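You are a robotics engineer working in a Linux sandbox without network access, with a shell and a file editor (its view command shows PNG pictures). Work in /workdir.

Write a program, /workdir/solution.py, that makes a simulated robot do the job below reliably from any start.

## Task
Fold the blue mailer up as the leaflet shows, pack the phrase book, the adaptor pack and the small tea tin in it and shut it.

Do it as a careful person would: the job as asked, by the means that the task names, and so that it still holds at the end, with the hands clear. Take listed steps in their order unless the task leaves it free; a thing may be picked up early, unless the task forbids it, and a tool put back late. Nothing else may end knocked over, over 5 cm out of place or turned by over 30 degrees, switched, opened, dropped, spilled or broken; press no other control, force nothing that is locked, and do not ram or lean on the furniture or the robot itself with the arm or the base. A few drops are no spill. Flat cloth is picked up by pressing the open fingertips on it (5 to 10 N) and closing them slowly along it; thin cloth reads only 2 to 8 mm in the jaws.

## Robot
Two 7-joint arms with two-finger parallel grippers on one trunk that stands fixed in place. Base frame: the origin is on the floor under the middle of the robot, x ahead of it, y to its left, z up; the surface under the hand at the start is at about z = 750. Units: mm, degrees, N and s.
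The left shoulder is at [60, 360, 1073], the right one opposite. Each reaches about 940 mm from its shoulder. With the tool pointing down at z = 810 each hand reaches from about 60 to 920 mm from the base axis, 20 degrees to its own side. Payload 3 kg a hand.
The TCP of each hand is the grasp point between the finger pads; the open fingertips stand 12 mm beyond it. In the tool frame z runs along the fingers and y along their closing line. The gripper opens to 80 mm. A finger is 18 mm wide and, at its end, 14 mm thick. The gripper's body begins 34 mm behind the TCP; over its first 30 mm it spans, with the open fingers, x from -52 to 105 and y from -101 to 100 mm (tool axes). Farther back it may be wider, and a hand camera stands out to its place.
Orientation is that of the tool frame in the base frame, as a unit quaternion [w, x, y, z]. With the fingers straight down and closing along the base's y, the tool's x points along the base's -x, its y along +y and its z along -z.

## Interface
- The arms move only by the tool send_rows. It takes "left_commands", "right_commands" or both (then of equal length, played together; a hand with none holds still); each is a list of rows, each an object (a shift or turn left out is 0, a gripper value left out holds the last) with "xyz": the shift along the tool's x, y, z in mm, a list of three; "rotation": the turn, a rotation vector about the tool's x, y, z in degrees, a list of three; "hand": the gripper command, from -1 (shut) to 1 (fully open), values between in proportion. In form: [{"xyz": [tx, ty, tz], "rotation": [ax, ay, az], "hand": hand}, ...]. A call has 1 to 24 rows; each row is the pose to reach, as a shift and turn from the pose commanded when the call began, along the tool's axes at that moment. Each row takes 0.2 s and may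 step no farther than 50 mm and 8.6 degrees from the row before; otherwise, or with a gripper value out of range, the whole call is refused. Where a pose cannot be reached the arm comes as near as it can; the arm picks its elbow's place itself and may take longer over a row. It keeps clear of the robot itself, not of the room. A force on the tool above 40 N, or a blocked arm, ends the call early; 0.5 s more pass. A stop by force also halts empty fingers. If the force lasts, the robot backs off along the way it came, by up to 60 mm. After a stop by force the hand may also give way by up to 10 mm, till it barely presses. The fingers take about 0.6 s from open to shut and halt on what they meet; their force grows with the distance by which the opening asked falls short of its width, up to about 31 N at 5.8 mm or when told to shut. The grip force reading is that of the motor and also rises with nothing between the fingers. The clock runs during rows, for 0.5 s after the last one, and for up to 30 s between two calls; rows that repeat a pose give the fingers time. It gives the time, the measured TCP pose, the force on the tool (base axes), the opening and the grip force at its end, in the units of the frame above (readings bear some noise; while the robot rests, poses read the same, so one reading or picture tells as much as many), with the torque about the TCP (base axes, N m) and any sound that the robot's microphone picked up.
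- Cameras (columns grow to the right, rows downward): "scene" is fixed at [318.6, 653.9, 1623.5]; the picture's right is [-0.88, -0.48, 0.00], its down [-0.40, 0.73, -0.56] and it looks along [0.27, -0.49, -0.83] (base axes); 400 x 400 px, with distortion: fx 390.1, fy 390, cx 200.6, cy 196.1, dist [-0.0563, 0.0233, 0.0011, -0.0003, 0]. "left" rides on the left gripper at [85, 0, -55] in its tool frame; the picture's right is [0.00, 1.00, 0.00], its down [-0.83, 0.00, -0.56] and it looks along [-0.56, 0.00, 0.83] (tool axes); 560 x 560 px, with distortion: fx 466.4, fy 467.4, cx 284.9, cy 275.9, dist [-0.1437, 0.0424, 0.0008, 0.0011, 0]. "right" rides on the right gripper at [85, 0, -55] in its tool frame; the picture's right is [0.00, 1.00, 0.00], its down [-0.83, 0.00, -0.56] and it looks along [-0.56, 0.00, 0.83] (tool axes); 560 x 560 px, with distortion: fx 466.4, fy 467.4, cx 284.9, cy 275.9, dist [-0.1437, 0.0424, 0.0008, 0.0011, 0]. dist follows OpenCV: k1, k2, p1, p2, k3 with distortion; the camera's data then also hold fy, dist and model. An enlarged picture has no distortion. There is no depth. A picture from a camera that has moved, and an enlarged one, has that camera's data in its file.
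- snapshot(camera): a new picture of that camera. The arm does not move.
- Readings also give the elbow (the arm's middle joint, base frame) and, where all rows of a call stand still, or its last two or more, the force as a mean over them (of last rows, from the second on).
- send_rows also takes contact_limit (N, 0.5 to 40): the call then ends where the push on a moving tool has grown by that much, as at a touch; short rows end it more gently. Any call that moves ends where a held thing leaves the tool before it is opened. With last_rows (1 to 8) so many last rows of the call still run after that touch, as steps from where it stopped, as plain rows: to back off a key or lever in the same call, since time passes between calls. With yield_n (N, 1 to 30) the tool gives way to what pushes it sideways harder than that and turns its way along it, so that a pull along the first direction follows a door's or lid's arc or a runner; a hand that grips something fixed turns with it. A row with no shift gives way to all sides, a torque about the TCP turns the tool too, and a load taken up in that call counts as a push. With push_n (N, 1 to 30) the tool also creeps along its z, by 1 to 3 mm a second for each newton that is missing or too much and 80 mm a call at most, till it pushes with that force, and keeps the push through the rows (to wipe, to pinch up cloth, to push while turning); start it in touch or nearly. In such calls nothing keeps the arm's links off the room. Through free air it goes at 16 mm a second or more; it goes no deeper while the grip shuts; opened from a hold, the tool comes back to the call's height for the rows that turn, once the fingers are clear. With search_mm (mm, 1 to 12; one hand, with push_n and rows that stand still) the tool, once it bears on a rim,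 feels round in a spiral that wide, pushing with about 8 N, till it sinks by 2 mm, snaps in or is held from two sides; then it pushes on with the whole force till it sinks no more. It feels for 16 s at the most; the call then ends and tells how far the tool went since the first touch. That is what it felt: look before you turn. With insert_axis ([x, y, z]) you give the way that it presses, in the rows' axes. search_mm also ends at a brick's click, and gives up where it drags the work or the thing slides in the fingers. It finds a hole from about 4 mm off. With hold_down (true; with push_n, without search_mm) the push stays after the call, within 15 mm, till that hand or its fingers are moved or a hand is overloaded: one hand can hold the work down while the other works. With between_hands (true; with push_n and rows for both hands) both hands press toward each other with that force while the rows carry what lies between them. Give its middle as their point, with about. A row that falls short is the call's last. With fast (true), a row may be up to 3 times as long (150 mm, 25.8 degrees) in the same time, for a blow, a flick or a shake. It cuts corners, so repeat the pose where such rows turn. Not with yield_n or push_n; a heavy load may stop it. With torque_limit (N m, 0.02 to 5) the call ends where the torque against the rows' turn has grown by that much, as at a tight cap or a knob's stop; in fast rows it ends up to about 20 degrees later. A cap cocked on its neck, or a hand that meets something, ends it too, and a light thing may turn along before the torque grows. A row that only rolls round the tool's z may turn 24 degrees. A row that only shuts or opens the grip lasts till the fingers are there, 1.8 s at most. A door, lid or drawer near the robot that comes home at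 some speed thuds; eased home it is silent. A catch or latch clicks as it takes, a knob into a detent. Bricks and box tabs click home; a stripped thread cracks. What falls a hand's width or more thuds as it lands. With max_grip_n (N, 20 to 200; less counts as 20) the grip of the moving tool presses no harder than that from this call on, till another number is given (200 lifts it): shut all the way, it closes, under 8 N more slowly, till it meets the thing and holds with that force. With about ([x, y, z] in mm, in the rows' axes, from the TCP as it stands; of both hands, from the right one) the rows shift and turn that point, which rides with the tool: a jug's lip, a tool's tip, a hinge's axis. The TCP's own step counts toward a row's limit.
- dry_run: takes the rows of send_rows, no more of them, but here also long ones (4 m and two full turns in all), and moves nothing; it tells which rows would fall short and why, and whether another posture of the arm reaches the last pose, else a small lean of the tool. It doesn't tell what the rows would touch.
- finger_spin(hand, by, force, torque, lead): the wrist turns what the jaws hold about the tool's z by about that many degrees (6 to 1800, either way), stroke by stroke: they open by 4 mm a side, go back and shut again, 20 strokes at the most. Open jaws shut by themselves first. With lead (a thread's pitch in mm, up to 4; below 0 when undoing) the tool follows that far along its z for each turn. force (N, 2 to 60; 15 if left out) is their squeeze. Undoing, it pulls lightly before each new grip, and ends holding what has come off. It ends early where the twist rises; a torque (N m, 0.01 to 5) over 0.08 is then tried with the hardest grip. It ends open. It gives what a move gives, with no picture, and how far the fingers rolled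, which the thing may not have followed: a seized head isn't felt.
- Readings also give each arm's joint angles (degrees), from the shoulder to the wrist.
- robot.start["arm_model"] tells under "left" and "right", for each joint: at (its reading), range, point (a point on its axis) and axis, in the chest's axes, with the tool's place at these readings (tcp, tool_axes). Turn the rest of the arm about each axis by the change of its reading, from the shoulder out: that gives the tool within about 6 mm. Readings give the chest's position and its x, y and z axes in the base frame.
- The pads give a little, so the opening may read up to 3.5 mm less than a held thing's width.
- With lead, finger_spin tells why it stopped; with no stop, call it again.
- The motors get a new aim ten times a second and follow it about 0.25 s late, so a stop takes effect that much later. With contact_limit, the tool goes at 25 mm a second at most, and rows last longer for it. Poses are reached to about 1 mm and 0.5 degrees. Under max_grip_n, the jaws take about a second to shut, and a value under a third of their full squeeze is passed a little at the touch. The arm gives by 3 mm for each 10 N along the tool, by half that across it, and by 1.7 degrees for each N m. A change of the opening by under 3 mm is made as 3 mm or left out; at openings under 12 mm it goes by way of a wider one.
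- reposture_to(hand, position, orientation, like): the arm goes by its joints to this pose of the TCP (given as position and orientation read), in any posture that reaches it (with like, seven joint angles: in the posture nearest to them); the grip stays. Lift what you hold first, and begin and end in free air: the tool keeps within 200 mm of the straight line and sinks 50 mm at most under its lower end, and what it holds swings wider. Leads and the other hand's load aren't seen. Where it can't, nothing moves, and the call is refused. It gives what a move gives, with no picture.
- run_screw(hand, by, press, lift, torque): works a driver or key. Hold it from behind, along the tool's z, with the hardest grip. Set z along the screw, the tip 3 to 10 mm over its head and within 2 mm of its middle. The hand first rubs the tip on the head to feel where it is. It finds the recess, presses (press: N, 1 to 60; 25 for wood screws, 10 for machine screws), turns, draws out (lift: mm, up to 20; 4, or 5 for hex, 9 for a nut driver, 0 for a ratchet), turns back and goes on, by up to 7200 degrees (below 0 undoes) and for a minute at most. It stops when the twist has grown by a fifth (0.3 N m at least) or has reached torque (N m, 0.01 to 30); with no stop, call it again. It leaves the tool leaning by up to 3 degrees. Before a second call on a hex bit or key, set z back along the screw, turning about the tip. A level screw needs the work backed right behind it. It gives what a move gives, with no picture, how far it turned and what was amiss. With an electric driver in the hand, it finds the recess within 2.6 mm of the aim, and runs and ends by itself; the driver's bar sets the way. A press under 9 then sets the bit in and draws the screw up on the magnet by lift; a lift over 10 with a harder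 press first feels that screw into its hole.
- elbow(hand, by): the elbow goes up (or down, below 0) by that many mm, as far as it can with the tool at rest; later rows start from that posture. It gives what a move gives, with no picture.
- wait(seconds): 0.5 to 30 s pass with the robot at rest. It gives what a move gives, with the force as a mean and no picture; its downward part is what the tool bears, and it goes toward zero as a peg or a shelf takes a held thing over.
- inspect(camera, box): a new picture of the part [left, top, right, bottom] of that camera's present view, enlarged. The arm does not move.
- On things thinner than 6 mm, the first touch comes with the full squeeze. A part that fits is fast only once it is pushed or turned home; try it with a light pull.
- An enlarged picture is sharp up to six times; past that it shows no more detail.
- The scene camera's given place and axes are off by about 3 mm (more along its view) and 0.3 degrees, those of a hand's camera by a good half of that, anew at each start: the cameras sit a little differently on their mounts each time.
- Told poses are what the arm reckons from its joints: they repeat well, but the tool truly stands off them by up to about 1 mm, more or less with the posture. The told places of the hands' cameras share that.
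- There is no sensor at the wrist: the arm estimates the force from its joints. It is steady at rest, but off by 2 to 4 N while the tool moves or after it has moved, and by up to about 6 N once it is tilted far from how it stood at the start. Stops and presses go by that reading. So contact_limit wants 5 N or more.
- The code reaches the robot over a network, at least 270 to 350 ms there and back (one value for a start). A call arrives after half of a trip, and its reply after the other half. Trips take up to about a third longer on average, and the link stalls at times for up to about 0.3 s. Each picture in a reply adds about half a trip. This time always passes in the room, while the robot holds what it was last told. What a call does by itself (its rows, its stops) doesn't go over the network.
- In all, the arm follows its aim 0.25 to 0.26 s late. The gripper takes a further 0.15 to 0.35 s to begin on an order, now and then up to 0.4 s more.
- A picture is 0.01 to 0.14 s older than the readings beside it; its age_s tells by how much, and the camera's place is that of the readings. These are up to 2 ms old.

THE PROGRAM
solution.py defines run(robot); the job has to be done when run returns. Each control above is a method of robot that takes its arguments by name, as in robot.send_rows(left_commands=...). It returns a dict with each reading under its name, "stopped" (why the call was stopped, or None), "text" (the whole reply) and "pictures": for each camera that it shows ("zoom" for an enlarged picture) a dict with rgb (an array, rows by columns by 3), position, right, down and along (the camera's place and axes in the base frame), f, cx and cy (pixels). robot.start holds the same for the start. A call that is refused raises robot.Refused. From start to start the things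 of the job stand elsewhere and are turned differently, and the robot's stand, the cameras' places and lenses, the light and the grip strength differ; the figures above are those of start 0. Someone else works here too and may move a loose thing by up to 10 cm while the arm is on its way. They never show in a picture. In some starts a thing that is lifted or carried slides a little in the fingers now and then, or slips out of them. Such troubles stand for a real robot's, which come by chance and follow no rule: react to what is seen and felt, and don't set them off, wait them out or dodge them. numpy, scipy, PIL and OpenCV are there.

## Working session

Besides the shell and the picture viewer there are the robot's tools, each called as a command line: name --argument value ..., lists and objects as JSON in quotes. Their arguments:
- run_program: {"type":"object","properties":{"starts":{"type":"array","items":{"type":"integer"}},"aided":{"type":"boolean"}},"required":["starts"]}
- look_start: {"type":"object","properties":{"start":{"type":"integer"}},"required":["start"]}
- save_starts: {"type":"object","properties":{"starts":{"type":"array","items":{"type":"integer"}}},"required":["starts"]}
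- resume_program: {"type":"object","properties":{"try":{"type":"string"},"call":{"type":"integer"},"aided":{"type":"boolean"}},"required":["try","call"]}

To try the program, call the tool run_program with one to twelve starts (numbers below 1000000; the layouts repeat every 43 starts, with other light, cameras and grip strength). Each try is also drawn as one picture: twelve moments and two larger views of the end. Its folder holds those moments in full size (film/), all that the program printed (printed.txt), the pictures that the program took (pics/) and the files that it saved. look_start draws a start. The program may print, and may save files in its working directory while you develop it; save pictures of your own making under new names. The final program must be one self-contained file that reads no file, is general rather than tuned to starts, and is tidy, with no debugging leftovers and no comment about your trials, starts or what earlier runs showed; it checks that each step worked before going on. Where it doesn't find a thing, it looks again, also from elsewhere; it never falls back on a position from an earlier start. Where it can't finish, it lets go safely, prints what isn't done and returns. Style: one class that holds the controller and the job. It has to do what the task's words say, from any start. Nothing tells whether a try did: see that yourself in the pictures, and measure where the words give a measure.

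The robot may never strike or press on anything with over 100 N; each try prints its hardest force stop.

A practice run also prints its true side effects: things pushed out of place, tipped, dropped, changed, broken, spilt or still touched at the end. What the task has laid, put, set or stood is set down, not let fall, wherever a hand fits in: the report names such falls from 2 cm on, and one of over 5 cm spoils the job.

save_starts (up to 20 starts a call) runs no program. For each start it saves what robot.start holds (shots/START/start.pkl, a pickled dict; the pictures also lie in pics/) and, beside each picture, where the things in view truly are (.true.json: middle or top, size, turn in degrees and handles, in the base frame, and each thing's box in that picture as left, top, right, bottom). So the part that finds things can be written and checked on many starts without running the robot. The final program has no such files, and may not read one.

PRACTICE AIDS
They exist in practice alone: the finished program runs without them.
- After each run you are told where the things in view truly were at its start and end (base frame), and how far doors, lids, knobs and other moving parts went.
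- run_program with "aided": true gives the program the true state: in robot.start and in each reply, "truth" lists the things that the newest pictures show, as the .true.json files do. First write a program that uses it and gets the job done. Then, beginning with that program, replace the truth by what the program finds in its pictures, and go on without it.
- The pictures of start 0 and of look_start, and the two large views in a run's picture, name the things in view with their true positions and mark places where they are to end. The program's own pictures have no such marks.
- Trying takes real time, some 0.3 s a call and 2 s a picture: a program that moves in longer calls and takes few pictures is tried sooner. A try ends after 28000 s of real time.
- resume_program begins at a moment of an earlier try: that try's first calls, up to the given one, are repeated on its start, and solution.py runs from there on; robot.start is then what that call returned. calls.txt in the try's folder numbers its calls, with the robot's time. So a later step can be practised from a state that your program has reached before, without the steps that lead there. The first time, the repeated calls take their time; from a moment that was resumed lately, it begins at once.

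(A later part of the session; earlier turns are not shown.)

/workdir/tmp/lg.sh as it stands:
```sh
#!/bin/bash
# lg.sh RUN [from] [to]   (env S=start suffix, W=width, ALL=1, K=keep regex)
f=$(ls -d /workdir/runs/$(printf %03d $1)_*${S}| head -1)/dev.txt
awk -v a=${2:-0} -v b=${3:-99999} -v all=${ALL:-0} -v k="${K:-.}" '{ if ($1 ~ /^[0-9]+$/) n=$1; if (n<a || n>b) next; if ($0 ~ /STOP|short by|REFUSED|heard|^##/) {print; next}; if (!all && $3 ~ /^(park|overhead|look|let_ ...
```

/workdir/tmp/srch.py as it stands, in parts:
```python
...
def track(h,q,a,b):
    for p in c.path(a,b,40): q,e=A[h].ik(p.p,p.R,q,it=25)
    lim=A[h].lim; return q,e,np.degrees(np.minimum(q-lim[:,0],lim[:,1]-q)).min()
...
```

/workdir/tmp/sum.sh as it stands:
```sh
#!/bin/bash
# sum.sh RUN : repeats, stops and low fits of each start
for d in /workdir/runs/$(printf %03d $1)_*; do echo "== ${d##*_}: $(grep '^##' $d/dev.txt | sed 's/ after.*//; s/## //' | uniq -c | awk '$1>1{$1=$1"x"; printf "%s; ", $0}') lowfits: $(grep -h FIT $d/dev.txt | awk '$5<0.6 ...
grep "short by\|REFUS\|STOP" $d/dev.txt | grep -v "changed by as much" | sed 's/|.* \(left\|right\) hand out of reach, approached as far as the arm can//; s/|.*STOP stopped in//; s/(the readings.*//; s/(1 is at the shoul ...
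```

run_program --starts '[4,6,10,13,20,23,25,28]' --aided true

```text
start 4: the program ran to its end; ended at 714 s after 335 calls; force stops 0; side effects: none; picture: runs/093_start4/film.png
truly, at the start (base frame, mm): blue mailer middle [571.0, 254.0, 751.0], turned -128.0 degrees; phrase book middle [611.0, -235.0, 762.0], turned 60.0 degrees; blue mailer inside top [574.0, 252.0, 753.0], turned -128.0 degrees; adaptor pack middle [691.0, -287.0, 763.0], turned 53.0 degrees; small tea tin middle [760.0, -332.0, 762.0], turned 57.0 degrees; blue mailer right outer wall middle [495.0, 158.0, 751.0], turned to -0.0 degrees (shut 90.0, open 0.0); blue mailer back wall middle [638.0, 201.0, 751.0], turned to -0.0 degrees (shut 90.0, open 0.0); blue mailer right back ear middle [566.0, 112.0, 751.0], turned to 0.0 degrees (shut 90.0, open 0.0); blue mailer right wall top middle [475.0, 133.0, 751.0], turned to 0.0 degrees (shut 90.0, open 0.0); blue mailer front wall middle [504.0, 307.0, 751.0], turned to 0.0 degrees (shut 90.0, open 0.0); blue mailer right front ear middle [434.0, 216.0, 751.0], turned to -0.0 degrees (shut 90.0, open 0.0); blue mailer right inner wall middle [456.0, 108.0, 751.0], turned to 0.0 degrees (shut 90.0, open 0.0); blue mailer lid middle [704.0, 150.0, 751.0], turned to -0.0 degrees (shut 90.0, open 0.0); blue mailer right lid wing middle [641.0, 68.0, 751.0], turned to 0.0 degrees (shut 90.0, open 0.0); blue mailer left outer wall middle [647.0, 351.0, 751.0], turned to -0.0 degrees (shut 90.0, open 0.0); blue mailer left back ear middle [708.0, 293.0, 751.0], turned to 0.0 degrees (shut 90.0, open 0.0)
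truly, at the end (base frame, mm): blue mailer middle [469.0, 207.0, 751.0], turned -83.0 degrees; phrase book middle [611.0, -235.0, 762.0], turned 60.0 degrees; blue mailer inside top [473.0, 208.0, 753.0], turned -83.0 degrees; adaptor pack middle [691.0, -287.0, 763.0], turned 53.0 degrees; small tea tin middle [760.0, -332.0, 762.0], turned 57.0 degrees; blue mailer left lid wing middle [521.0, 318.0, 864.0], turned to 0.0 degrees (shut 90.0, open 0.0); blue mailer right inner wall middle [486.0, 71.0, 790.0], turned to 29.7 degrees (shut 90.0, open 0.0); blue mailer right lid wing middle [548.0, 113.0, 864.0], turned to -1.3 degrees (shut 90.0, open 0.0); blue mailer right wall top middle [488.0, 57.0, 762.0], turned to 82.0 degrees (shut 90.0, open 0.0); gift tray middle [676.0, -277.0, 754.0], turned 57.0 degrees; blue mailer left wall top middle [457.0, 296.0, 809.0], turned to 91.2 degrees (shut 90.0, open 0.0); blue mailer right front ear middle [449.0, 110.0, 779.0], turned to 80.7 degrees (shut 90.0, open 0.0); blue mailer right outer wall middle [484.0, 86.0, 755.0], turned to 7.0 degrees (shut 90.0, open 0.0); blue mailer left outer wall middle [457.0, 300.0, 781.0], turned to 89.5 degrees (shut 90.0, open 0.0); blue mailer left back ear middle [488.0, 300.0, 779.0], turned to 89.5 degrees (shut 90.0, open 0.0); blue mailer left inner wall middle [457.0, 293.0, 781.0], turned to 88.1 degrees (shut 90.0, open 0.0)
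truly, parts that move: blue mailer right outer wall turns from 90 (shut) to 0 (open) degrees: -0 at the start, -0 to 25.5 on the way, 7 at the end; blue mailer back wall turns from 90 (shut) to 0 (open) degrees: -0 at the start, -0 to 144.7 on the way, 91.2 at the end; blue mailer right back ear turns from 90 (shut) to 0 (open) degrees: 0 at the start, -19.4 to 142.6 on the way, 83.8 at the end; blue mailer right wall top turns from 90 (shut) to 0 (open) degrees: 0 at the start, 0 to 151.4 on the way, 82 at the end; blue mailer front wall turns from 90 (shut) to 0 (open) degrees: 0 at the start, 0 to 143.9 on the way, 89.4 at the end; blue mailer right front ear turns from 90 (shut) to 0 (open) degrees: -0 at the start, -16.6 to 138.2 on the way, 80.7 at the end; blue mailer right inner wall turns from 90 (shut) to 0 (open) degrees: 0 at the start, 0 to 56.1 on the way, 29.7 at the end; blue mailer lid turns from 90 (shut) to 0 (open) degrees: -0 at the start, -36.3 to 44.6 on the way, -12.5 at the end
Not done: could not lock the right side, nor do what follows it.
calls 335 time 714.3

start 6: the program ran to its end; ended at 939 s after 446 calls; force stops 0; side effects: none; picture: runs/093_start6/film.png
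truly, at the start (base frame, mm): blue mailer middle [654.0, 105.0, 751.0], turned -45.0 degrees; phrase book middle [640.0, -177.0, 762.0], turned 5.0 degrees; blue mailer inside top [657.0, 108.0, 753.0], turned -45.0 degrees; adaptor pack middle [643.0, -272.0, 763.0], turned -2.0 degrees; small tea tin middle [645.0, -354.0, 762.0], turned 2.0 degrees; blue mailer left back ear middle [633.0, 246.0, 751.0], turned to 0.0 degrees (shut 90.0, open 0.0); blue mailer left outer wall middle [568.0, 192.0, 751.0], turned to -0.0 degrees (shut 90.0, open 0.0); blue mailer left wall top middle [545.0, 215.0, 751.0], turned to 0.0 degrees (shut 90.0, open 0.0); blue mailer left lid wing middle [703.0, 298.0, 751.0], turned to 0.0 degrees (shut 90.0, open 0.0); blue mailer left inner wall middle [523.0, 238.0, 751.0], turned to 0.0 degrees (shut 90.0, open 0.0); blue mailer back wall middle [715.0, 165.0, 751.0], turned to -0.0 degrees (shut 90.0, open 0.0); blue mailer lid middle [775.0, 224.0, 751.0], turned to -0.0 degrees (shut 90.0, open 0.0); blue mailer left front ear middle [513.0, 128.0, 751.0], turned to -0.0 degrees (shut 90.0, open 0.0); blue mailer front wall middle [593.0, 45.0, 751.0], turned to 0.0 degrees (shut 90.0, open 0.0); blue mailer tuck flap middle [832.0, 280.0, 751.0], turned to -0.0 degrees (shut 90.0, open 0.0); blue mailer right back ear middle [795.0, 82.0, 751.0], turned to 0.0 degrees (shut 90.0, open 0.0)
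truly, at the end (base frame, mm): blue mailer middle [550.0, 203.0, 751.0], turned -81.0 degrees; gift tray middle [639.0, -255.0, 754.0], turned 2.0 degrees; blue mailer right wall top middle [564.0, 114.0, 810.0], turned to 87.6 degrees (shut 90.0, open 0.0); blue mailer left wall top middle [535.0, 292.0, 810.0], turned to 88.2 degrees (shut 90.0, open 0.0); blue mailer right outer wall middle [564.0, 111.0, 781.0], turned to 89.5 degrees (shut 90.0, open 0.0); blue mailer left outer wall middle [535.0, 295.0, 781.0], turned to 89.5 degrees (shut 90.0, open 0.0); blue mailer right inner wall middle [563.0, 118.0, 781.0], turned to 91.7 degrees (shut 90.0, open 0.0); blue mailer right lid wing middle [563.0, 123.0, 786.0], turned to 92.2 degrees (shut 90.0, open 0.0); blue mailer left inner wall middle [536.0, 288.0, 781.0], turned to 91.1 degrees (shut 90.0, open 0.0); blue mailer left lid wing middle [538.0, 283.0, 786.0], turned to 94.3 degrees (shut 90.0, open 0.0)
truly, parts that move: blue mailer left back ear turns from 90 (shut) to 0 (open) degrees: 0 at the start, -12.9 to 140.2 on the way, 89.5 at the end; blue mailer left outer wall turns from 90 (shut) to 0 (open) degrees: -0 at the start, -0 to 90.4 on the way, 89.5 at the end; blue mailer left wall top turns from 90 (shut) to 0 (open) degrees: 0 at the start, 0 to 96.3 on the way, 88.2 at the end; blue mailer left lid wing turns from 90 (shut) to 0 (open) degrees: 0 at the start, 0 to 161.2 on the way, 94.3 at the end; blue mailer left inner wall turns from 90 (shut) to 0 (open) degrees: 0 at the start, -1.3 to 110 on the way, 91.1 at the end; blue mailer back wall turns from 90 (shut) to 0 (open) degrees: -0 at the start, -0 to 142.2 on the way, 90.9 at the end; blue mailer lid turns from 90 (shut) to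 0 (open) degrees: -0 at the start, -65.2 to 91.5 on the way, 91.5 at the end; blue mailer left front ear turns from 90 (shut) to 0 (open) degrees: -0 at the start, -13.5 to 139.5 on the way, 89.5 at the end
pack the adaptor pack: the adaptor pack is not in the jaws
The mailer is folded, packed and shut.
calls 446 time 938.4

start 10: the program ran to its end; ended at 930 s after 439 calls; force stops 0; side effects: none; picture: runs/093_start10/film.png
truly, at the start (base frame, mm): blue mailer middle [569.0, 49.0, 751.0], turned -118.0 degrees; phrase book middle [694.0, -226.0, 762.0], turned -66.0 degrees; blue mailer inside top [572.0, 47.0, 753.0], turned -118.0 degrees; adaptor pack middle [604.0, -260.0, 763.0], turned -73.0 degrees; small tea tin middle [527.0, -290.0, 762.0], turned -69.0 degrees; blue mailer left front ear middle [549.0, 190.0, 751.0], turned to -0.0 degrees (shut 90.0, open 0.0); blue mailer left outer wall middle [627.0, 157.0, 751.0], turned to -0.0 degrees (shut 90.0, open 0.0); blue mailer left wall top middle [642.0, 186.0, 751.0], turned to 0.0 degrees (shut 90.0, open 0.0); blue mailer left inner wall middle [657.0, 214.0, 751.0], turned to 0.0 degrees (shut 90.0, open 0.0); blue mailer front wall middle [494.0, 90.0, 751.0], turned to 0.0 degrees (shut 90.0, open 0.0); blue mailer left back ear middle [697.0, 110.0, 751.0], turned to 0.0 degrees (shut 90.0, open 0.0); blue mailer back wall middle [644.0, 9.0, 751.0], turned to -0.0 degrees (shut 90.0, open 0.0); blue mailer left lid wing middle [768.0, 59.0, 751.0], turned to 0.0 degrees (shut 90.0, open 0.0); blue mailer right front ear middle [440.0, -12.0, 751.0], turned to -0.0 degrees (shut 90.0, open 0.0); blue mailer right outer wall middle [510.0, -58.0, 751.0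], turned to -0.0 degrees (shut 90.0, open 0.0); blue mailer lid middle [718.0, -31.0, 751.0], turned to -0.0 degrees (shut 90.0, open 0.0)
truly, at the end (base frame, mm): blue mailer middle [458.0, 203.0, 751.0], turned -82.0 degrees; gift tray middle [621.0, -254.0, 754.0], turned -69.0 degrees; blue mailer right wall top middle [470.0, 114.0, 810.0], turned to 89.3 degrees (shut 90.0, open 0.0); blue mailer left wall top middle [445.0, 292.0, 810.0], turned to 90.4 degrees (shut 90.0, open 0.0); blue mailer right outer wall middle [471.0, 110.0, 781.0], turned to 89.5 degrees (shut 90.0, open 0.0); blue mailer right inner wall middle [470.0, 117.0, 781.0], turned to 90.0 degrees (shut 90.0, open 0.0); blue mailer right lid wing middle [470.0, 123.0, 786.0], turned to 92.4 degrees (shut 90.0, open 0.0); blue mailer left outer wall middle [445.0, 296.0, 781.0], turned to 89.5 degrees (shut 90.0, open 0.0); blue mailer left inner wall middle [446.0, 289.0, 781.0], turned to 88.9 degrees (shut 90.0, open 0.0); blue mailer left lid wing middle [447.0, 283.0, 786.0], turned to 93.8 degrees (shut 90.0, open 0.0); blue mailer lid middle [458.0, 203.0, 807.0], turned to 91.5 degrees (shut 90.0, open 0.0)
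truly, parts that move: blue mailer left front ear turns from 90 (shut) to 0 (open) degrees: -0 at the start, -14.9 to 142.9 on the way, 89.5 at the end; blue mailer left outer wall turns from 90 (shut) to 0 (open) degrees: -0 at the start, -0.1 to 90.4 on the way, 89.5 at the end; blue mailer left wall top turns from 90 (shut) to 0 (open) degrees: 0 at the start, 0 to 97.7 on the way, 90.4 at the end; blue mailer left inner wall turns from 90 (shut) to 0 (open) degrees: 0 at the start, 0 to 110.2 on the way, 88.9 at the end; blue mailer front wall turns from 90 (shut) to 0 (open) degrees: 0 at the start, 0 to 143.5 on the way, 89.3 at the end; blue mailer left back ear turns from 90 (shut) to 0 (open) degrees: 0 at the start, -18.4 to 141 on the way, 89.5 at the end; blue mailer back wall turns from 90 (shut) to 0 (open) degrees: -0 at the start, -0 to 144.3 on the way, 90.9 at the end; blue mailer left lid wing turns from 90 (shut) to 0 (open) degrees: 0 at the start, 0 to 158.4 on the way, 93.8 at the end
The mailer is folded, packed and shut.
calls 439 time 929.9

start 13: the program ran to its end; ended at 1158 s after 554 calls; force stops 0; side effects: none; picture: runs/093_start13/film.png
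truly, at the start (base frame, mm): blue mailer middle [545.0, 197.0, 751.0], turned -113.0 degrees; phrase book middle [683.0, -274.0, 762.0], turned -134.0 degrees; blue mailer inside top [549.0, 195.0, 753.0], turned -113.0 degrees; adaptor pack middle [618.0, -203.0, 763.0], turned -141.0 degrees; small tea tin middle [563.0, -143.0, 762.0], turned -137.0 degrees; blue mailer front wall middle [466.0, 230.0, 751.0], turned to 0.0 degrees (shut 90.0, open 0.0); blue mailer left front ear middle [512.0, 335.0, 751.0], turned to -0.0 degrees (shut 90.0, open 0.0); blue mailer left outer wall middle [592.0, 310.0, 751.0], turned to -0.0 degrees (shut 90.0, open 0.0); blue mailer left wall top middle [605.0, 340.0, 751.0], turned to 0.0 degrees (shut 90.0, open 0.0); gift tray middle [630.0, -216.0, 754.0], turned -137.0 degrees; blue mailer back wall middle [624.0, 164.0, 751.0], turned to -0.0 degrees (shut 90.0, open 0.0); blue mailer left inner wall middle [617.0, 369.0, 751.0], turned to 0.0 degrees (shut 90.0, open 0.0); blue mailer left back ear middle [667.0, 270.0, 751.0], turned to 0.0 degrees (shut 90.0, open 0.0); blue mailer right front ear middle [423.0, 123.0, 751.0], turned to -0.0 degrees (shut 90.0, open 0.0); blue mailer right outer wall middle [498.0, 84.0, 751.0], turned to -0.0 degrees (shut 90.0, open 0.0); blue mailer right wall top middle [485.0, 54.0, 751.0], turned to 0.0 degrees (shut 90.0, open 0.0)
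truly, at the end (base frame, mm): blue mailer middle [469.0, 203.0, 751.0], turned -82.0 degrees; phrase book middle [470.0, 171.0, 761.0], turned -82.0 degrees; blue mailer inside top [473.0, 203.0, 753.0], turned -82.0 degrees; adaptor pack middle [472.0, 49.0, 759.0], turned -82.0 degrees; small tea tin middle [563.0, -143.0, 762.0], turned -137.0 degrees; gift tray middle [630.0, -216.0, 754.0], turned -137.0 degrees; blue mailer left lid wing middle [521.0, 303.0, 868.0], turned to 63.6 degrees (shut 90.0, open 0.0); blue mailer right lid wing middle [547.0, 122.0, 868.0], turned to 64.2 degrees (shut 90.0, open 0.0); blue mailer right wall top middle [482.0, 114.0, 810.0], turned to 90.0 degrees (shut 90.0, open 0.0); blue mailer left wall top middle [456.0, 292.0, 809.0], turned to 91.5 degrees (shut 90.0, open 0.0); blue mailer right front ear middle [450.0, 109.0, 779.0], turned to 89.5 degrees (shut 90.0, open 0.0); blue mailer right outer wall middle [482.0, 110.0, 781.0], turned to 89.5 degrees (shut 90.0, open 0.0); blue mailer right inner wall middle [481.0, 117.0, 781.0], turned to 89.3 degrees (shut 90.0, open 0.0); blue mailer left outer wall middle [455.0, 295.0, 781.0], turned to 89.5 degrees (shut 90.0, open 0.0); blue mailer left back ear middle [487.0, 296.0, 779.0], turned to 89.5 degrees (shut 90.0, open 0.0); blue mailer right back ear middle [513.0, 118.0, 779.0], turned to 89.5 degrees (shut 90.0, open 0.0)
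truly, parts that move: blue mailer front wall turns from 90 (shut) to 0 (open) degrees: 0 at the start, 0 to 143.6 on the way, 89.5 at the end; blue mailer left front ear turns from 90 (shut) to 0 (open) degrees: -0 at the start, -15.2 to 141.7 on the way, 89.5 at the end; blue mailer left outer wall turns from 90 (shut) to 0 (open) degrees: -0 at the start, -0.1 to 90.4 on the way, 89.5 at the end; blue mailer left wall top turns from 90 (shut) to 0 (open) degrees: 0 at the start, 0 to 98.1 on the way, 91.5 at the end; blue mailer back wall turns from 90 (shut) to 0 (open) degrees: -0 at the start, -0 to 143.9 on the way, 90.5 at the end; blue mailer left inner wall turns from 90 (shut) to 0 (open) degrees: 0 at the start, -0.4 to 109.8 on the way, 87.8 at the end; blue mailer left back ear turns from 90 (shut) to 0 (open) degrees: 0 at the start, -17.3 to 142.9 on the way, 89.5 at the end; blue mailer right front ear turns from 90 (shut) to 0 (open) degrees: -0 at the start, -15.2 to 141.8 on the way, 89.5 at the end
pack the phrase book: the phrase book is not in the jaws
pack the adaptor pack: the adaptor pack is not in the jaws
pack the adaptor pack: the fingers came down on something at the adaptor pack
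pack the adaptor pack: the fingers came down on something at the adaptor pack
pack the adaptor pack: the fingers came down on something at the adaptor pack
pack the adaptor pack: the fingers came down on something at the adaptor pack
pack the adaptor pack: the fingers came down on something at the adaptor pack
pack the adaptor pack: the fingers came down on something at the adaptor pack
pack the adaptor pack: the fingers came down on something at the adaptor pack
Not done: could not pack the adaptor pack, nor do what follows it.
calls 554 time 1157.9

start 20: the program ran to its end; ended at 883 s after 426 calls; force stops 0; side effects: none; picture: runs/093_start20/film.png
truly, at the start (base frame, mm): blue mailer middle [605.0, 35.0, 751.0], turned -94.0 degrees; phrase book middle [617.0, -301.0, 762.0], turned 107.0 degrees; blue mailer inside top [609.0, 35.0, 753.0], turned -94.0 degrees; adaptor pack middle [710.0, -278.0, 763.0], turned 100.0 degrees; small tea tin middle [789.0, -258.0, 762.0], turned 104.0 degrees; blue mailer left front ear middle [529.0, 156.0, 751.0], turned to -0.0 degrees (shut 90.0, open 0.0); blue mailer left outer wall middle [614.0, 157.0, 751.0], turned to -0.0 degrees (shut 90.0, open 0.0); blue mailer left wall top middle [616.0, 190.0, 751.0], turned to 0.0 degrees (shut 90.0, open 0.0); blue mailer left inner wall middle [619.0, 221.0, 751.0], turned to 0.0 degrees (shut 90.0, open 0.0); blue mailer front wall middle [520.0, 41.0, 751.0], turned to 0.0 degrees (shut 90.0, open 0.0); blue mailer left back ear middle [697.0, 143.0, 751.0], turned to 0.0 degrees (shut 90.0, open 0.0); blue mailer back wall middle [690.0, 29.0, 751.0], turned to -0.0 degrees (shut 90.0, open 0.0); blue mailer left lid wing middle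 [782.0, 125.0, 751.0], turned to 0.0 degrees (shut 90.0, open 0.0); blue mailer right front ear middle [512.0, -73.0, 751.0], turned to -0.0 degrees (shut 90.0, open 0.0); blue mailer right outer wall middle [596.0, -87.0, 751.0], turned to -0.0 degrees (shut 90.0, open 0.0); blue mailer lid middle [774.0, 22.0, 751.0], turned to -0.0 degrees (shut 90.0, open 0.0)
truly, at the end (base frame, mm): blue mailer middle [516.0, 214.0, 751.0], turned -82.0 degrees; blue mailer left wall top middle [503.0, 303.0, 810.0], turned to 88.2 degrees (shut 90.0, open 0.0); gift tray middle [692.0, -282.0, 754.0], turned 104.0 degrees; blue mailer right wall top middle [530.0, 125.0, 810.0], turned to 90.1 degrees (shut 90.0, open 0.0); blue mailer left outer wall middle [503.0, 307.0, 781.0], turned to 89.5 degrees (shut 90.0, open 0.0); blue mailer left inner wall middle [504.0, 300.0, 781.0], turned to 91.1 degrees (shut 90.0, open 0.0); blue mailer left lid wing middle [505.0, 293.0, 786.0], turned to 95.5 degrees (shut 90.0, open 0.0); blue mailer right outer wall middle [530.0, 122.0, 781.0], turned to 89.5 degrees (shut 90.0, open 0.0); blue mailer right inner wall middle [529.0, 129.0, 781.0], turned to 89.2 degrees (shut 90.0, open 0.0); blue mailer right lid wing middle [529.0, 135.0, 786.0], turned to 94.5 degrees (shut 90.0, open 0.0)
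truly, parts that move: blue mailer left front ear turns from 90 (shut) to 0 (open) degrees: -0 at the start, -17.8 to 140.7 on the way, 89.5 at the end; blue mailer left outer wall turns from 90 (shut) to 0 (open) degrees: -0 at the start, -0.2 to 90.4 on the way, 89.5 at the end; blue mailer left wall top turns from 90 (shut) to 0 (open) degrees: 0 at the start, 0 to 97.7 on the way, 88.2 at the end; blue mailer left inner wall turns from 90 (shut) to 0 (open) degrees: 0 at the start, -1.3 to 105.2 on the way, 91.1 at the end; blue mailer front wall turns from 90 (shut) to 0 (open) degrees: 0 at the start, 0 to 144.4 on the way, 89.3 at the end; blue mailer left back ear turns from 90 (shut) to 0 (open) degrees: 0 at the start, -17.3 to 140.9 on the way, 89.5 at the end; blue mailer back wall turns from 90 (shut) to 0 (open) degrees: -0 at the start, -0 to 143.9 on the way, 91 at the end; blue mailer left lid wing turns from 90 (shut) to 0 (open) degrees: 0 at the start, 0 to 160.3 on the way, 95.5 at the end
The mailer is folded, packed and shut.
calls 426 time 883.3

start 23: the program ran to its end; ended at 1021 s after 474 calls; force stops 0; side effects: none; picture: runs/093_start23/film.png
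truly, at the start (base frame, mm): blue mailer middle [563.0, 147.0, 751.0], turned -130.0 degrees; phrase book middle [655.0, -245.0, 762.0], turned -110.0 degrees; blue mailer inside top [566.0, 145.0, 753.0], turned -130.0 degrees; adaptor pack middle [567.0, -207.0, 763.0], turned -117.0 degrees; small tea tin middle [492.0, -175.0, 762.0], turned -113.0 degrees; blue mailer front wall middle [497.0, 202.0, 751.0], turned to 0.0 degrees (shut 90.0, open 0.0); blue mailer left outer wall middle [641.0, 241.0, 751.0], turned to -0.0 degrees (shut 90.0, open 0.0); blue mailer left front ear middle [572.0, 290.0, 751.0], turned to -0.0 degrees (shut 90.0, open 0.0); blue mailer back wall middle [628.0, 93.0, 751.0], turned to -0.0 degrees (shut 90.0, open 0.0); blue mailer left wall top middle [662.0, 266.0, 751.0], turned to 0.0 degrees (shut 90.0, open 0.0); blue mailer left back ear middle [701.0, 182.0, 751.0], turned to 0.0 degrees (shut 90.0, open 0.0); blue mailer left inner wall middle [682.0, 291.0, 751.0], turned to 0.0 degrees (shut 90.0, open 0.0); blue mailer right outer wall middle [484.0, 54.0, 751.0], turned to -0.0 degrees (shut 90.0, open 0.0); blue mailer right front ear middle [424.0, 113.0, 751.0], turned to -0.0 degrees (shut 90.0, open 0.0); gift tray middle [584.0, -214.0, 754.0], turned -113.0 degrees; blue mailer right back ear middle [554.0, 5.0, 751.0], turned to 0.0 degrees (shut 90.0, open 0.0)
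truly, at the end (base frame, mm): blue mailer middle [458.0, 213.0, 751.0], turned -82.0 degrees; gift tray middle [584.0, -214.0, 754.0], turned -113.0 degrees; blue mailer left wall top middle [445.0, 302.0, 809.0], turned to 91.0 degrees (shut 90.0, open 0.0); blue mailer right wall top middle [471.0, 123.0, 810.0], turned to 89.3 degrees (shut 90.0, open 0.0); blue mailer left outer wall middle [445.0, 305.0, 781.0], turned to 89.5 degrees (shut 90.0, open 0.0); blue mailer left inner wall middle [446.0, 298.0, 781.0], turned to 88.3 degrees (shut 90.0, open 0.0); blue mailer right outer wall middle [471.0, 120.0, 781.0], turned to 89.5 degrees (shut 90.0, open 0.0); blue mailer left lid wing middle [447.0, 292.0, 786.0], turned to 95.6 degrees (shut 90.0, open 0.0); blue mailer right inner wall middle [470.0, 127.0, 781.0], turned to 90.0 degrees (shut 90.0, open 0.0); blue mailer right lid wing middle [470.0, 133.0, 786.0], turned to 92.8 degrees (shut 90.0, open 0.0)
truly, parts that move: blue mailer front wall turns from 90 (shut) to 0 (open) degrees: 0 at the start, 0 to 143.9 on the way, 89.3 at the end; blue mailer left outer wall turns from 90 (shut) to 0 (open) degrees: -0 at the start, -0.2 to 90.4 on the way, 89.5 at the end; blue mailer left front ear turns from 90 (shut) to 0 (open) degrees: -0 at the start, -16.6 to 140.8 on the way, 89.5 at the end; blue mailer back wall turns from 90 (shut) to 0 (open) degrees: -0 at the start, -0 to 143.9 on the way, 90.9 at the end; blue mailer left wall top turns from 90 (shut) to 0 (open) degrees: 0 at the start, 0 to 96.7 on the way, 91 at the end; blue mailer left back ear turns from 90 (shut) to 0 (open) degrees: 0 at the start, -17.5 to 139.4 on the way, 89.5 at the end; blue mailer left inner wall turns from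 90 (shut) to 0 (open) degrees: 0 at the start, -1.4 to 99.3 on the way, 88.3 at the end; blue mailer right outer wall turns from 90 (shut) to 0 (open) degrees: -0 at the start, -0 to 90.4 on the way, 89.5 at the end
pack the small tea tin: the small tea tin is not in the jaws
The mailer is folded, packed and shut.
calls 474 time 1020.3

start 25: the program ran to its end; ended at 546 s after 274 calls; force stops 0; side effects: none; picture: runs/093_start25/film.png
truly, at the start (base frame, mm): blue mailer middle [461.0, 116.0, 751.0], turned 27.0 degrees; phrase book middle [449.0, -221.0, 762.0], turned 59.0 degrees; blue mailer inside top [459.0, 120.0, 753.0], turned 27.0 degrees; adaptor pack middle [529.0, -275.0, 763.0], turned 52.0 degrees; small tea tin middle [597.0, -321.0, 762.0], turned 56.0 degrees; leaflet middle [787.0, 275.0, 883.0], turned -76.0 degrees; gift tray middle [514.0, -265.0, 754.0], turned 56.0 degrees; blue mailer right wall top middle [598.0, 187.0, 751.0], turned to 0.0 degrees (shut 90.0, open 0.0); blue mailer right inner wall middle [627.0, 202.0, 751.0], turned to 0.0 degrees (shut 90.0, open 0.0); blue mailer right outer wall middle [570.0, 173.0, 751.0], turned to -0.0 degrees (shut 90.0, open 0.0); blue mailer right front ear middle [602.0, 94.0, 751.0], turned to -0.0 degrees (shut 90.0, open 0.0); blue mailer right back ear middle [524.0, 244.0, 751.0], turned to 0.0 degrees (shut 90.0, open 0.0); blue mailer front wall middle [500.0, 40.0, 751.0], turned to 0.0 degrees (shut 90.0, open 0.0); blue mailer back wall middle [421.0, 192.0, 751.0], turned to -0.0 degrees (shut 90.0, open 0.0); blue mailer right lid wing middle [474.0, 315.0, 751.0], turned to 0.0 degrees (shut 90.0, open 0.0); blue mailer lid middle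 [383.0, 266.0, 751.0], turned to -0.0 degrees (shut 90.0, open 0.0)
truly, at the end (base frame, mm): blue mailer middle [393.0, 202.0, 751.0], turned -84.0 degrees; phrase book middle [449.0, -221.0, 762.0], turned 59.0 degrees; blue mailer inside top [397.0, 202.0, 753.0], turned -84.0 degrees; adaptor pack middle [529.0, -275.0, 763.0], turned 52.0 degrees; small tea tin middle [597.0, -321.0, 762.0], turned 56.0 degrees; gift tray middle [514.0, -265.0, 754.0], turned 56.0 degrees; blue mailer right lid wing middle [472.0, 106.0, 864.0], turned to -1.5 degrees (shut 90.0, open 0.0); blue mailer right inner wall middle [412.0, 16.0, 752.0], turned to 0.0 degrees (shut 90.0, open 0.0); blue mailer left lid wing middle [450.0, 312.0, 864.0], turned to 0.1 degrees (shut 90.0, open 0.0); blue mailer right wall top middle [409.0, 48.0, 752.0], turned to -0.0 degrees (shut 90.0, open 0.0); blue mailer right front ear middle [346.0, 81.0, 779.0], turned to -4.7 degrees (shut 90.0, open 0.0); blue mailer right back ear middle [461.0, 93.0, 779.0], turned to 0.9 degrees (shut 90.0, open 0.0); blue mailer right outer wall middle [406.0, 80.0, 752.0], turned to 0.5 degrees (shut 90.0, open 0.0); blue mailer left wall top middle [384.0, 291.0, 809.0], turned to 92.8 degrees (shut 90.0, open 0.0); blue mailer left back ear middle [415.0, 295.0, 779.0], turned to 89.5 degrees (shut 90.0, open 0.0); blue mailer left outer wall middle [383.0, 295.0, 781.0], turned to 89.5 degrees (shut 90.0, open 0.0)
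truly, parts that move: blue mailer right wall top turns from 90 (shut) to 0 (open) degrees: 0 at the start, 0 to 0 on the way, -0 at the end; blue mailer right inner wall turns from 90 (shut) to 0 (open) degrees: 0 at the start, 0 to 0 on the way, 0 at the end; blue mailer right outer wall turns from 90 (shut) to 0 (open) degrees: -0 at the start, -0 to 1.5 on the way, 0.5 at the end; blue mailer right front ear turns from 90 (shut) to 0 (open) degrees: -0 at the start, -16.7 to 0.1 on the way, -4.7 at the end; blue mailer right back ear turns from 90 (shut) to 0 (open) degrees: 0 at the start, -18.9 to 5.1 on the way, 0.9 at the end; blue mailer front wall turns from 90 (shut) to 0 (open) degrees: 0 at the start, 0 to 143.9 on the way, 88 at the end; blue mailer back wall turns from 90 (shut) to 0 (open) degrees: -0 at the start, -0 to 144.5 on the way, 90.5 at the end; blue mailer right lid wing turns from 90 (shut) to 0 (open) degrees: 0 at the start, -8.4 to 0.1 on the way, -1.5 at the end
fold the right back ear: a pose is out of reach
fold the right back ear: a pose is out of reach
fold the right back ear: a pose is out of reach
fold the right back ear: a pose is out of reach
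Not done: could not fold the right back ear, nor do what follows it.
calls 274 time 545.3

start 28: the program ran to its end; ended at 877 s after 421 calls; force stops 0; side effects: none; picture: runs/093_start28/film.png
truly, at the start (base frame, mm): blue mailer middle [576.0, 127.0, 751.0], turned -60.0 degrees; phrase book middle [853.0, -272.0, 762.0], turned -98.0 degrees; blue mailer inside top [579.0, 129.0, 753.0], turned -60.0 degrees; adaptor pack middle [758.0, -253.0, 763.0], turned -105.0 degrees; small tea tin middle [678.0, -237.0, 762.0], turned -101.0 degrees; blue mailer back wall middle [650.0, 170.0, 751.0], turned to -0.0 degrees (shut 90.0, open 0.0); blue mailer left back ear middle [591.0, 269.0, 751.0], turned to 0.0 degrees (shut 90.0, open 0.0); blue mailer left outer wall middle [514.0, 233.0, 751.0], turned to -0.0 degrees (shut 90.0, open 0.0); blue mailer front wall middle [502.0, 84.0, 751.0], turned to 0.0 degrees (shut 90.0, open 0.0); blue mailer left wall top middle [498.0, 261.0, 751.0], turned to 0.0 degrees (shut 90.0, open 0.0); blue mailer lid middle [722.0, 213.0, 751.0], turned to -0.0 degrees (shut 90.0, open 0.0); blue mailer left front ear middle [445.0, 184.0, 751.0], turned to -0.0 degrees (shut 90.0, open 0.0); blue mailer right back ear middle [707.0, 70.0, 751.0], turned to 0.0 degrees (shut 90.0, open 0.0); blue mailer left lid wing middle [671.0, 302.0, 751.0], turned to 0.0 degrees (shut 90.0, open 0.0); blue mailer right outer wall middle [638.0, 21.0, 751.0], turned to -0.0 degrees (shut 90.0, open 0.0); blue mailer left inner wall middle [482.0, 288.0, 751.0], turned to 0.0 degrees (shut 90.0, open 0.0)
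truly, at the end (base frame, mm): blue mailer middle [513.0, 202.0, 751.0], turned -81.0 degrees; blue mailer right wall top middle [527.0, 113.0, 810.0], turned to 86.2 degrees (shut 90.0, open 0.0); blue mailer left wall top middle [499.0, 292.0, 810.0], turned to 89.6 degrees (shut 90.0, open 0.0); blue mailer right outer wall middle [527.0, 110.0, 781.0], turned to 89.5 degrees (shut 90.0, open 0.0); blue mailer right inner wall middle [526.0, 117.0, 781.0], turned to 93.1 degrees (shut 90.0, open 0.0); blue mailer left outer wall middle [499.0, 295.0, 781.0], turned to 89.5 degrees (shut 90.0, open 0.0); blue mailer right lid wing middle [526.0, 123.0, 786.0], turned to 94.9 degrees (shut 90.0, open 0.0); blue mailer left inner wall middle [500.0, 288.0, 781.0], turned to 89.7 degrees (shut 90.0, open 0.0); blue mailer left lid wing middle [501.0, 283.0, 786.0], turned to 91.4 degrees (shut 90.0, open 0.0); gift tray middle [776.0, -257.0, 754.0], turned -101.0 degrees
truly, parts that move: blue mailer back wall turns from 90 (shut) to 0 (open) degrees: -0 at the start, -0 to 142.8 on the way, 90.9 at the end; blue mailer left back ear turns from 90 (shut) to 0 (open) degrees: 0 at the start, -14.2 to 138.7 on the way, 89.5 at the end; blue mailer left outer wall turns from 90 (shut) to 0 (open) degrees: -0 at the start, -1.8 to 90.4 on the way, 89.5 at the end; blue mailer front wall turns from 90 (shut) to 0 (open) degrees: 0 at the start, 0 to 143.7 on the way, 89.3 at the end; blue mailer left wall top turns from 90 (shut) to 0 (open) degrees: 0 at the start, 0 to 97.3 on the way, 89.6 at the end; blue mailer lid turns from 90 (shut) to 0 (open) degrees: -0 at the start, -66 to 91.5 on the way, 91.5 at the end; blue mailer left front ear turns from 90 (shut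) to 0 (open) degrees: -0 at the start, -16.1 to 141 on the way, 89.5 at the end; blue mailer right back ear turns from 90 (shut) to 0 (open) degrees: 0 at the start, -14.2 to 138.4 on the way, 89.5 at the end
The mailer is folded, packed and shut.
calls 421 time 876.6
```

```bash
cd /workdir; tmp/sum.sh 93
```

```text
== start10: 4x bring the blank to the work place;  lowfits: 
424 900s shut:1152<step:1462  R10 e0,5,15 F-0,0,1 w30.7 g2  row 6 (right hand): the held thing left the tool; the commanded pose is now the measured one
== start13: 4x bring the blank to the work place; 2x pack the phrase book; 8x pack the adaptor pack;  lowfits: 
345 755s pick:1225<pack:1271  R3 e-0,1,-0 F-1,-2,-1 w12.5 g0  row 3 (right hand): the held thing left the tool; the commanded pose is now the measured one
392 841s stow:1257<pack:1272  R12 e131,-12,6 F-0,-0,0 w0.0 g18  row 6 (right hand): the held thing left the tool; the commanded pose is now the measured one
== start20: 4x bring the blank to the work place;  lowfits: 
== start23: 4x bring the blank to the work place; 2x pack the small tea tin;  lowfits: 411:0.11 
395 852s stow:1257<pack:1272  R9 e118,-14,5 F0,1,4 w27.0 g0  row 4 (right hand): the held thing left the tool; the commanded pose is now the measured one
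458 987s shut:1152<step:1462  lF-1,5,1 R10 e0,13,27 F1,4,4 w30.7 g2  row 1 (right hand): the held thing left the tool; the commanded pose is now the measured one
== start25: 3x bring the blank to the work place; 4x fold the right back ear;  lowfits: 
211 435s clamp:706<clamp_against:905  L6 e-6,4,5 F-1,-1,-1 w30.2 g0 : row 6 (row 6: joint 4 at its end ; short by 9.0 mm and 1.0 degrees)
229 466s clamp:706<clamp_against:905  L6 e-5,5,3 F-2,0,-1 w29.5 g0 rF-0,4,-0 : row 6 (row 6: joint 4 at its end ; short by 8.0 mm and 1.0 degrees)
247 497s clamp:706<clamp_against:905  L6 e-5,5,3 F-3,-1,-2 w29.9 g0 : row 6 (row 6: joint 4 at its end ; short by 8.0 mm and 1.0 degrees)
265 527s clamp:706<clamp_against:905  L6 e-5,4,4 F-1,1,-0 w30.2 g0 : row 6 (row 6: joint 4 at its end ; short by 8.0 mm and 1.0 degrees)
== start28: 3x bring the blank to the work place;  lowfits: 288:0.61 288:0.61 288:0.61 288:0.59 
404 846s shut:1152<step:1462  R10 e0,-0,1 F-1,-4,1 w31.1 g2  row 10 (right hand): the held thing left the tool; the commanded pose is now the measured one
== start4: 4x bring the blank to the work place; 4x lock the right side;  lowfits: 
== start6: 3x bring the blank to the work place; 2x pack the adaptor pack;  lowfits: 292:0.62 382:0.22 
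```

```bash
cd /workdir; S=start4 W=170 tmp/lg.sh 93 | grep -n "lift the right side" -A36 | sed 's/^[0-9]*.//; s/fw=[0-9]* //; s/bw=[0-9]* //; s/tf=-[0-9]* //; s/ l=-[0-9]*//' | head -48
```

```text
## lift the right side after call 247 40,11,-25,157,89,30,-152 79,8,-40,123,18,47,-63
248 544s lift_edge:771<lift_side:946 lF0,0,11 R16 e0,0,0 F0,0,0 w0.0 g27 | 0,-3,1,0,0 bw=90
249 546s lift_edge:772<lift_side:946 lF0,0,10 R7 e0,0,3 F0,-2,10 w0.0 g28 | 0,-3,1,0,0 bw=90
250 547s lift_edge:776<lift_side:946 lF1,-1,12 R1 e-1,0,-1 F-2,1,3 w0.0 g27 | 0,-3,1,0,0 bw=90
251 548s lift_edge:776<lift_side:946 lF0,-1,11 R1 e0,0,0 F-2,0,2 w0.0 g27 | 0,-3,1,0,0 bw=90
252 549s lift_edge:776<lift_side:946 lF0,0,11 R1 e0,0,0 F-1,1,0 w0.0 g28 | 0,-3,1,0,0 bw=90
253 551s lift_edge:780<lift_side:946 lF0,-1,11 R5 e1,0,0 F3,2,1 w0.0 g28 | 0,-3,1,0,0 rbe=84
254 555s lift_edge:781<lift_side:946 lF0,0,10 R16 e0,0,0 F-1,0,4 w0.0 g28 | 0,-3,1,0,0 rfe=81 rbe=84 row=5 rwt=58 riw=15
256 559s lift_side:949 lF-1,-1,12 R6 e-1,1,0 F-2,-1,2 w0.0 g27 | 0,-3,1,0,0 rwt=29 riw=4
 FIT 258 r share 0.95 0.4,2.8,0.3 tf=-9/-14 row=0/5 rwt=34/29 riw=0/4
## lock the right side after call 258 40,11,-25,157,88,30,-152 80,8,-41,122,18,47,-63
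259 566s raise_side:973<lock_side:996 lF1,-1,11 R13 e1,0,0 F0,0,2 w0.0 g27 | 0,-3,1,0,0 rfe=81 rwt=29 riw=4
260 568s raise_side:974<lock_side:996 lF1,-2,12 R4 e-1,0,0 F0,-1,2 w0.0 g28 | 0,-3,1,0,0 rfe=81 rbe=84 rwt=29 riw=4
261 571s raise_side:975<lock_side:996 lF0,-1,12 R13 e-1,0,1 F0,1,2 w50.0 g0 | 0,-3,1,0,0 rfe=81 rbe=84 row=22 rwt=78 riw=13
262 573s raise_side:977<lock_side:996 lF0,-1,11 R6 e0,0,1 F-2,0,2 w61.9 g0 | 0,-3,1,0,0 rfe=81 rbe=84 row=6 rwt=105 riw=11
263 576s lock_side:997 lF-1,0,11 R6 e2,1,3 F7,0,6 w34.3 g3 | -1,-2,1,1,0 rfe=108 rbe=111 row=26 rwt=118 riw=10
264 578s lock_side:1000 lF-1,-1,11 R3 e0,0,1 F4,-1,4 w31.5 g1 | -1,-2,1,1,0 rfe=103 rbe=104 row=18 rwt=130 riw=10
265 580s lock_side:1001 lF-1,-1,11 R8 e-1,0,1 F-2,-1,2 w18.5 g0 | -1,-3,1,1,0 rfe=98 rbe=98 rwt=151 riw=10
266 582s grip:305<lock_side:1002 lF1,0,10 R1 e-2,0,4 F-2,-2,7 w2.8 g35 | 0,-2,0,1,0 rfe=92 rbe=91 rwt=120 riw=43
267 583s grip:305<lock_side:1008 lF2,1,9 R1 e-2,0,4 F-2,-3,7 w2.8 g21 | 0,-2,0,1,0 rfe=92 rbe=92 rwt=120 riw=43
268 586s lock_side:1011 lF1,6,9 R8 e-3,1,14 F2,-8,28 w3.1 g22 | 0,-2,0,1,0 rfe=93 rbe=93 rwt=122 riw=42
269 588s lock_side:1012 lF2,3,10 R4 e-3,0,3 F-2,0,6 w3.1 g22 | 0,-3,1,0,0 rfe=93 rbe=93 rwt=122 riw=43
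270 589s grip:305<lock_side:1013 lF1,-1,11 R1 e-2,-1,3 F-1,1,3 w24.1 g0 | 0,-3,1,0,0 rfe=94 rbe=94 rwt=127 riw=36
271 590s lock_side:1014 lF1,-1,11 R2 e0,-1,1 F0,-1,2 w24.1 g0 | 0,-3,1,0,0 rfe=81 rbe=84 row=8 rwt=83 riw=21
272 592s grip:305<lock_side:1015 lF2,-1,10 R1 e0,0,1 F0,-1,3 w0.0 g27 | 0,-3,1,0,0 rfe=81 rbe=84 row=8 rwt=82 riw=21
273 595s lock_side:1016 lF1,-1,10 R10 e0,0,1 F-1,0,2 w0.0 g27 | 0,-3,1,0,0 rfe=81 rbe=84 row=8 rwt=82 riw=21
274 596s lock_side:1017 lF1,-1,10 R2 e-1,-1,0 F-1,0,1 w0.0 g28 | 0,-3,1,0,0 rfe=81 rbe=84 riw=21
 FIT 276 r share 0.85 1.0,2.9,0.1 tf=-9/-14 rfe=81/81 rbe=84/84 row=8/8 rwt=67/82 riw=42/21
## lock the right side after call 276 40,11,-25,157,88,30,-152 84,8,-46,123,19,46,-63
277 603s raise_side:968<lock_side:996 lF1,-2,12 R13 e0,0,-1 F-1,1,2 w63.7 g0 | -1,-3,1,0,0 rfe=81 rbe=84 rwt=82 riw=21
278 607s raise_side:969<lock_side:996 lF2,-1,9 R13 e1,0,0 F-1,-2,3 w63.7 g0 | -1,-3,1,0,0 rfe=81 rbe=84 row=13 rwt=97 riw=22
279 609s lock_side:997 lF2,-1,10 R6 e0,0,1 F-2,0,1 w34.6 g0 | -1,-3,1,0,0 rfe=88 rbe=88 row=14 rwt=112 riw=25
280 611s lock_side:1000 lF1,-1,10 R3 e0,0,0 F0,-1,4 w31.5 g1 | -1,-3,1,0,0 rfe=90 rbe=90 row=12 rwt=117 riw=27
281 613s lock_side:1001 lF1,-1,10 R8 e1,0,1 F-1,-1,2 w17.5 g0 | -1,-3,1,0,0 rfe=96 rbe=96 rwt=132 riw=32
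282 614s grip:305<lock_side:1002 lF3,0,8 R1 e-1,0,2 F-2,-5,6 w2.8 g35 | 0,-3,0,0,0 rfe=91 rbe=91 rwt=113 riw=53
283 616s grip:305<lock_side:1008 lF2,-1,10 R1 e-1,0,2 F-3,-2,4 w2.8 g21 | 0,-3,1,0,0 rfe=91 rbe=91 rwt=113 riw=53
284 618s lock_side:1011 lF3,4,8 R8 e-2,0,12 F1,-6,27 w3.1 g21 | 0,-3,0,0,0 rfe=92 rbe=92 rwt=115 riw=51
```

```bash
cd /workdir && for d in runs/091_* runs/093_*; do echo ${d##*/} $(grep "raise_side\|lift_side" $d/dev.txt | grep -v look: | awk '{print}' | grep -o "[lr]ow=[-0-9]* \?\([lr]wt=[-0-9]*\)\? \?\([lr]iw=[-0-9]*\)\?" | tr -d ' ' | sed 's/[lr]\(ow\|wt\|iw\)=/\//g' | tr '\n' ' ' | cut -c1-230); done
```

```text
091_start0 /84/44/9 /79/82/13 /82/48/8 /76/84/11
091_start1 /85/45/9 /81/83/12 /79/51/10 /72/86/13
091_start2 /84/46/8 /79/85/11 /82/47/10 /75/84/13
091_start3 /2 /2 /90/38/9 /2 /90/77/11 /82/45/11 /75/84/13
093_start10 /83/47/9 /78/87/12 /83/44/10 /78/81/13
093_start13 /87/41/9 /2 /85/83/12 /81/48/10 /75/84/13
093_start20 /84/47/8 /79/85/11 /83/46/9 /78/83/11
093_start23 /85/45/8 /79/83/11 /82/47/9 /77/86/11
093_start25 /87/45/8 /82/84/11
093_start28 /84/45/8 /78/83/11 /5/59/14 /74/57/9 /67/90/11
093_start4 /84/47/9 /80/85/12 /5/58/15 /22/78/13 /6/105/11 /13/97/22 /12/93/29 /10/92/29
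093_start6 /82/46/9 /76/84/12 /80/50/9 /73/86/11
```

```bash
cd /workdir && cat > tmp/t3.py <<'E'
import pickle,glob,sys
for d in sorted(sum((glob.glob(f'/workdir/runs/{int(r):03d}_*') for r in sys.argv[1:]),[])):
    tr=pickle.load(open(d+'/track.pkl','rb')); out=[]
    for h in('left','right'):
        L=[t for t in tr if t['goal']==f'lock the {h} side' and t['chain'][0].startswith('raise_side')]
        if len(L)<4: continue
        a,b=L[1],L[2]; T=a['T']; S=a['state']
        mx=lambda w:max(t['T'].get(f'{h} {w} ear',0) for t in tr if t['goal']==f'fold the {h} {w} ear')
        out.append(f"{h[0]} ears {mx('front'):.0f}>{T[h+' front ear']:.0f}/{S[h+' front ear']:.0f} {mx('back'):.0f}>{T[h+' back ear']:.0f}/{S[h+' back ear']:.0f} fw{T['front']:.0f} bw{T['back']:.0f} e{T['x']-S['x']:.0f},{T['y']-S['y']:.0f} -> {b['T'][h+' wall']:.0f}/{b['T'][h+' top']:.0f}")
    print(d.split('/')[-1],' | '.join(out))
E
python tmp/t3.py 91 93; export OMP_NUM_THREADS=1; sed 's/141/150/g' -i src/f_fold.py; python tmp/dry.py X=465 arm=25 lim=4 "only=('fold_ear',)" | cut -c1-170; python tmp/dry.py X=565 arm=25 lim=4 "only=('fold_ear',)" | cut -c1-170;  grep -n "150" src/f_fold.py
```

```text
091_start0 l ears 141>82/81 141>82/82 fw86 bw90 e-0,1 -> 84/44 | r ears 144>84/84 142>83/83 fw89 bw90 e-1,-1 -> 82/48
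091_start1 l ears 141>82/81 140>80/80 fw86 bw90 e0,3 -> 85/45 | r ears 143>83/83 142>83/83 fw89 bw90 e-1,-1 -> 79/51
091_start2 l ears 142>82/81 141>82/82 fw86 bw90 e-1,1 -> 84/46 | r ears 141>83/83 142>83/82 fw89 bw90 e-1,-1 -> 82/47
091_start3 l ears 140>82/80 141>81/82 fw86 bw90 e-2,5 -> 90/38 | r ears 141>82/83 142>83/83 fw89 bw90 e-2,-0 -> 82/45
093_start10 l ears 143>83/81 141>82/82 fw85 bw90 e1,2 -> 83/47 | r ears 143>83/83 140>82/82 fw89 bw90 e1,0 -> 83/44
093_start13 l ears 142>82/81 143>83/83 fw85 bw90 e-0,2 -> 87/41 | r ears 142>82/83 141>83/83 fw89 bw90 e-0,-0 -> 81/48
093_start20 l ears 141>82/80 141>81/80 fw86 bw90 e-1,2 -> 84/47 | r ears 141>83/83 142>83/83 fw89 bw90 e-3,-0 -> 83/46
093_start23 l ears 141>82/81 139>80/80 fw86 bw90 e-1,1 -> 85/45 | r ears 141>82/81 142>83/82 fw89 bw90 e-2,-1 -> 82/47
093_start25 l ears 141>82/80 140>81/80 fw86 bw90 e-1,4 -> 87/45
093_start28 l ears 141>82/81 139>80/80 fw85 bw90 e0,1 -> 84/45 | r ears 140>81/80 138>81/82 fw90 bw89 e-1,-0 -> 74/57
093_start4 l ears 142>83/82 140>81/81 fw86 bw90 e-1,2 -> 84/47 | r ears 138>81/81 143>84/84 fw89 bw90 e-3,0 -> 22/78
093_start6 l ears 140>82/81 140>80/80 fw85 bw90 e0,0 -> 82/46 | r ears 142>83/83 137>80/80 fw89 bw90 e0,-1 -> 80/50
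fold_ear:933 l.body/o.block:16@15
let_go:633<clamp_against:903<fold_ear:910 r.block/rlw:-11@0 r.wrist/rlw:4@0
let_go:635<clamp_against:903<fold_ear:910 r.block/rlw:-11@0 r.wrist/rlw:4@0
let_go:636<clamp_against:903<fold_ear:910 r.block/rlw:-8@0
fold_ear:933 r.block/l:1@23 r.block/rlw:1@23 r.body/fw:4@8 r.body/rfe:2@5
fold_ear:933 r.block/l:-2@0
fold_ear:935 r.block/l:2@0 r.block/rlw:2@0
The mailer is folded, packed and shut.
time 780 calls 310
fold_ear:933 l.body/o.block:16@15
let_go:633<clamp_against:903<fold_ear:910 r.block/rlw:-11@0 r.wrist/rlw:4@0
let_go:635<clamp_against:903<fold_ear:910 r.block/rlw:-11@0 r.wrist/rlw:4@0
let_go:636<clamp_against:903<fold_ear:910 r.block/rlw:-8@0
fold_ear:933 r.block/l:1@23 r.block/rlw:1@23 r.body/fw:4@8 r.body/rfe:2@5
fold_ear:933 r.block/l:-2@0
fold_ear:935 r.block/l:2@0 r.block/rlw:2@0
The mailer is folded, packed and shut.
time 777 calls 309
118:        self.hover('left', self.behind_wall(1, 300, 150), self.behind_wall(1, 270, 35))
183:        self.move(hand, *map(pose, sweep(-14, 150, 16)))
185:        self.move(hand, *map(pose, sweep(150, 70, 5)), pose(70, (0, -10, 50)), pose(70, (s * 20, -20, 110)))
199:        self.move(hand, *(pose(*arc[i]) for i in (13, 10, 7)), pose(147, 45), pose(150, 110))
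218:            self.hover(hand, self.at_side(hand, 165, 150, 15, -31, 62), self.at_side(hand, 160, 75, 30, -31, 62))
220:                              for station in ((150, 36, 30), (133, 42, 25), (125, 47, 18))), step=6)
```

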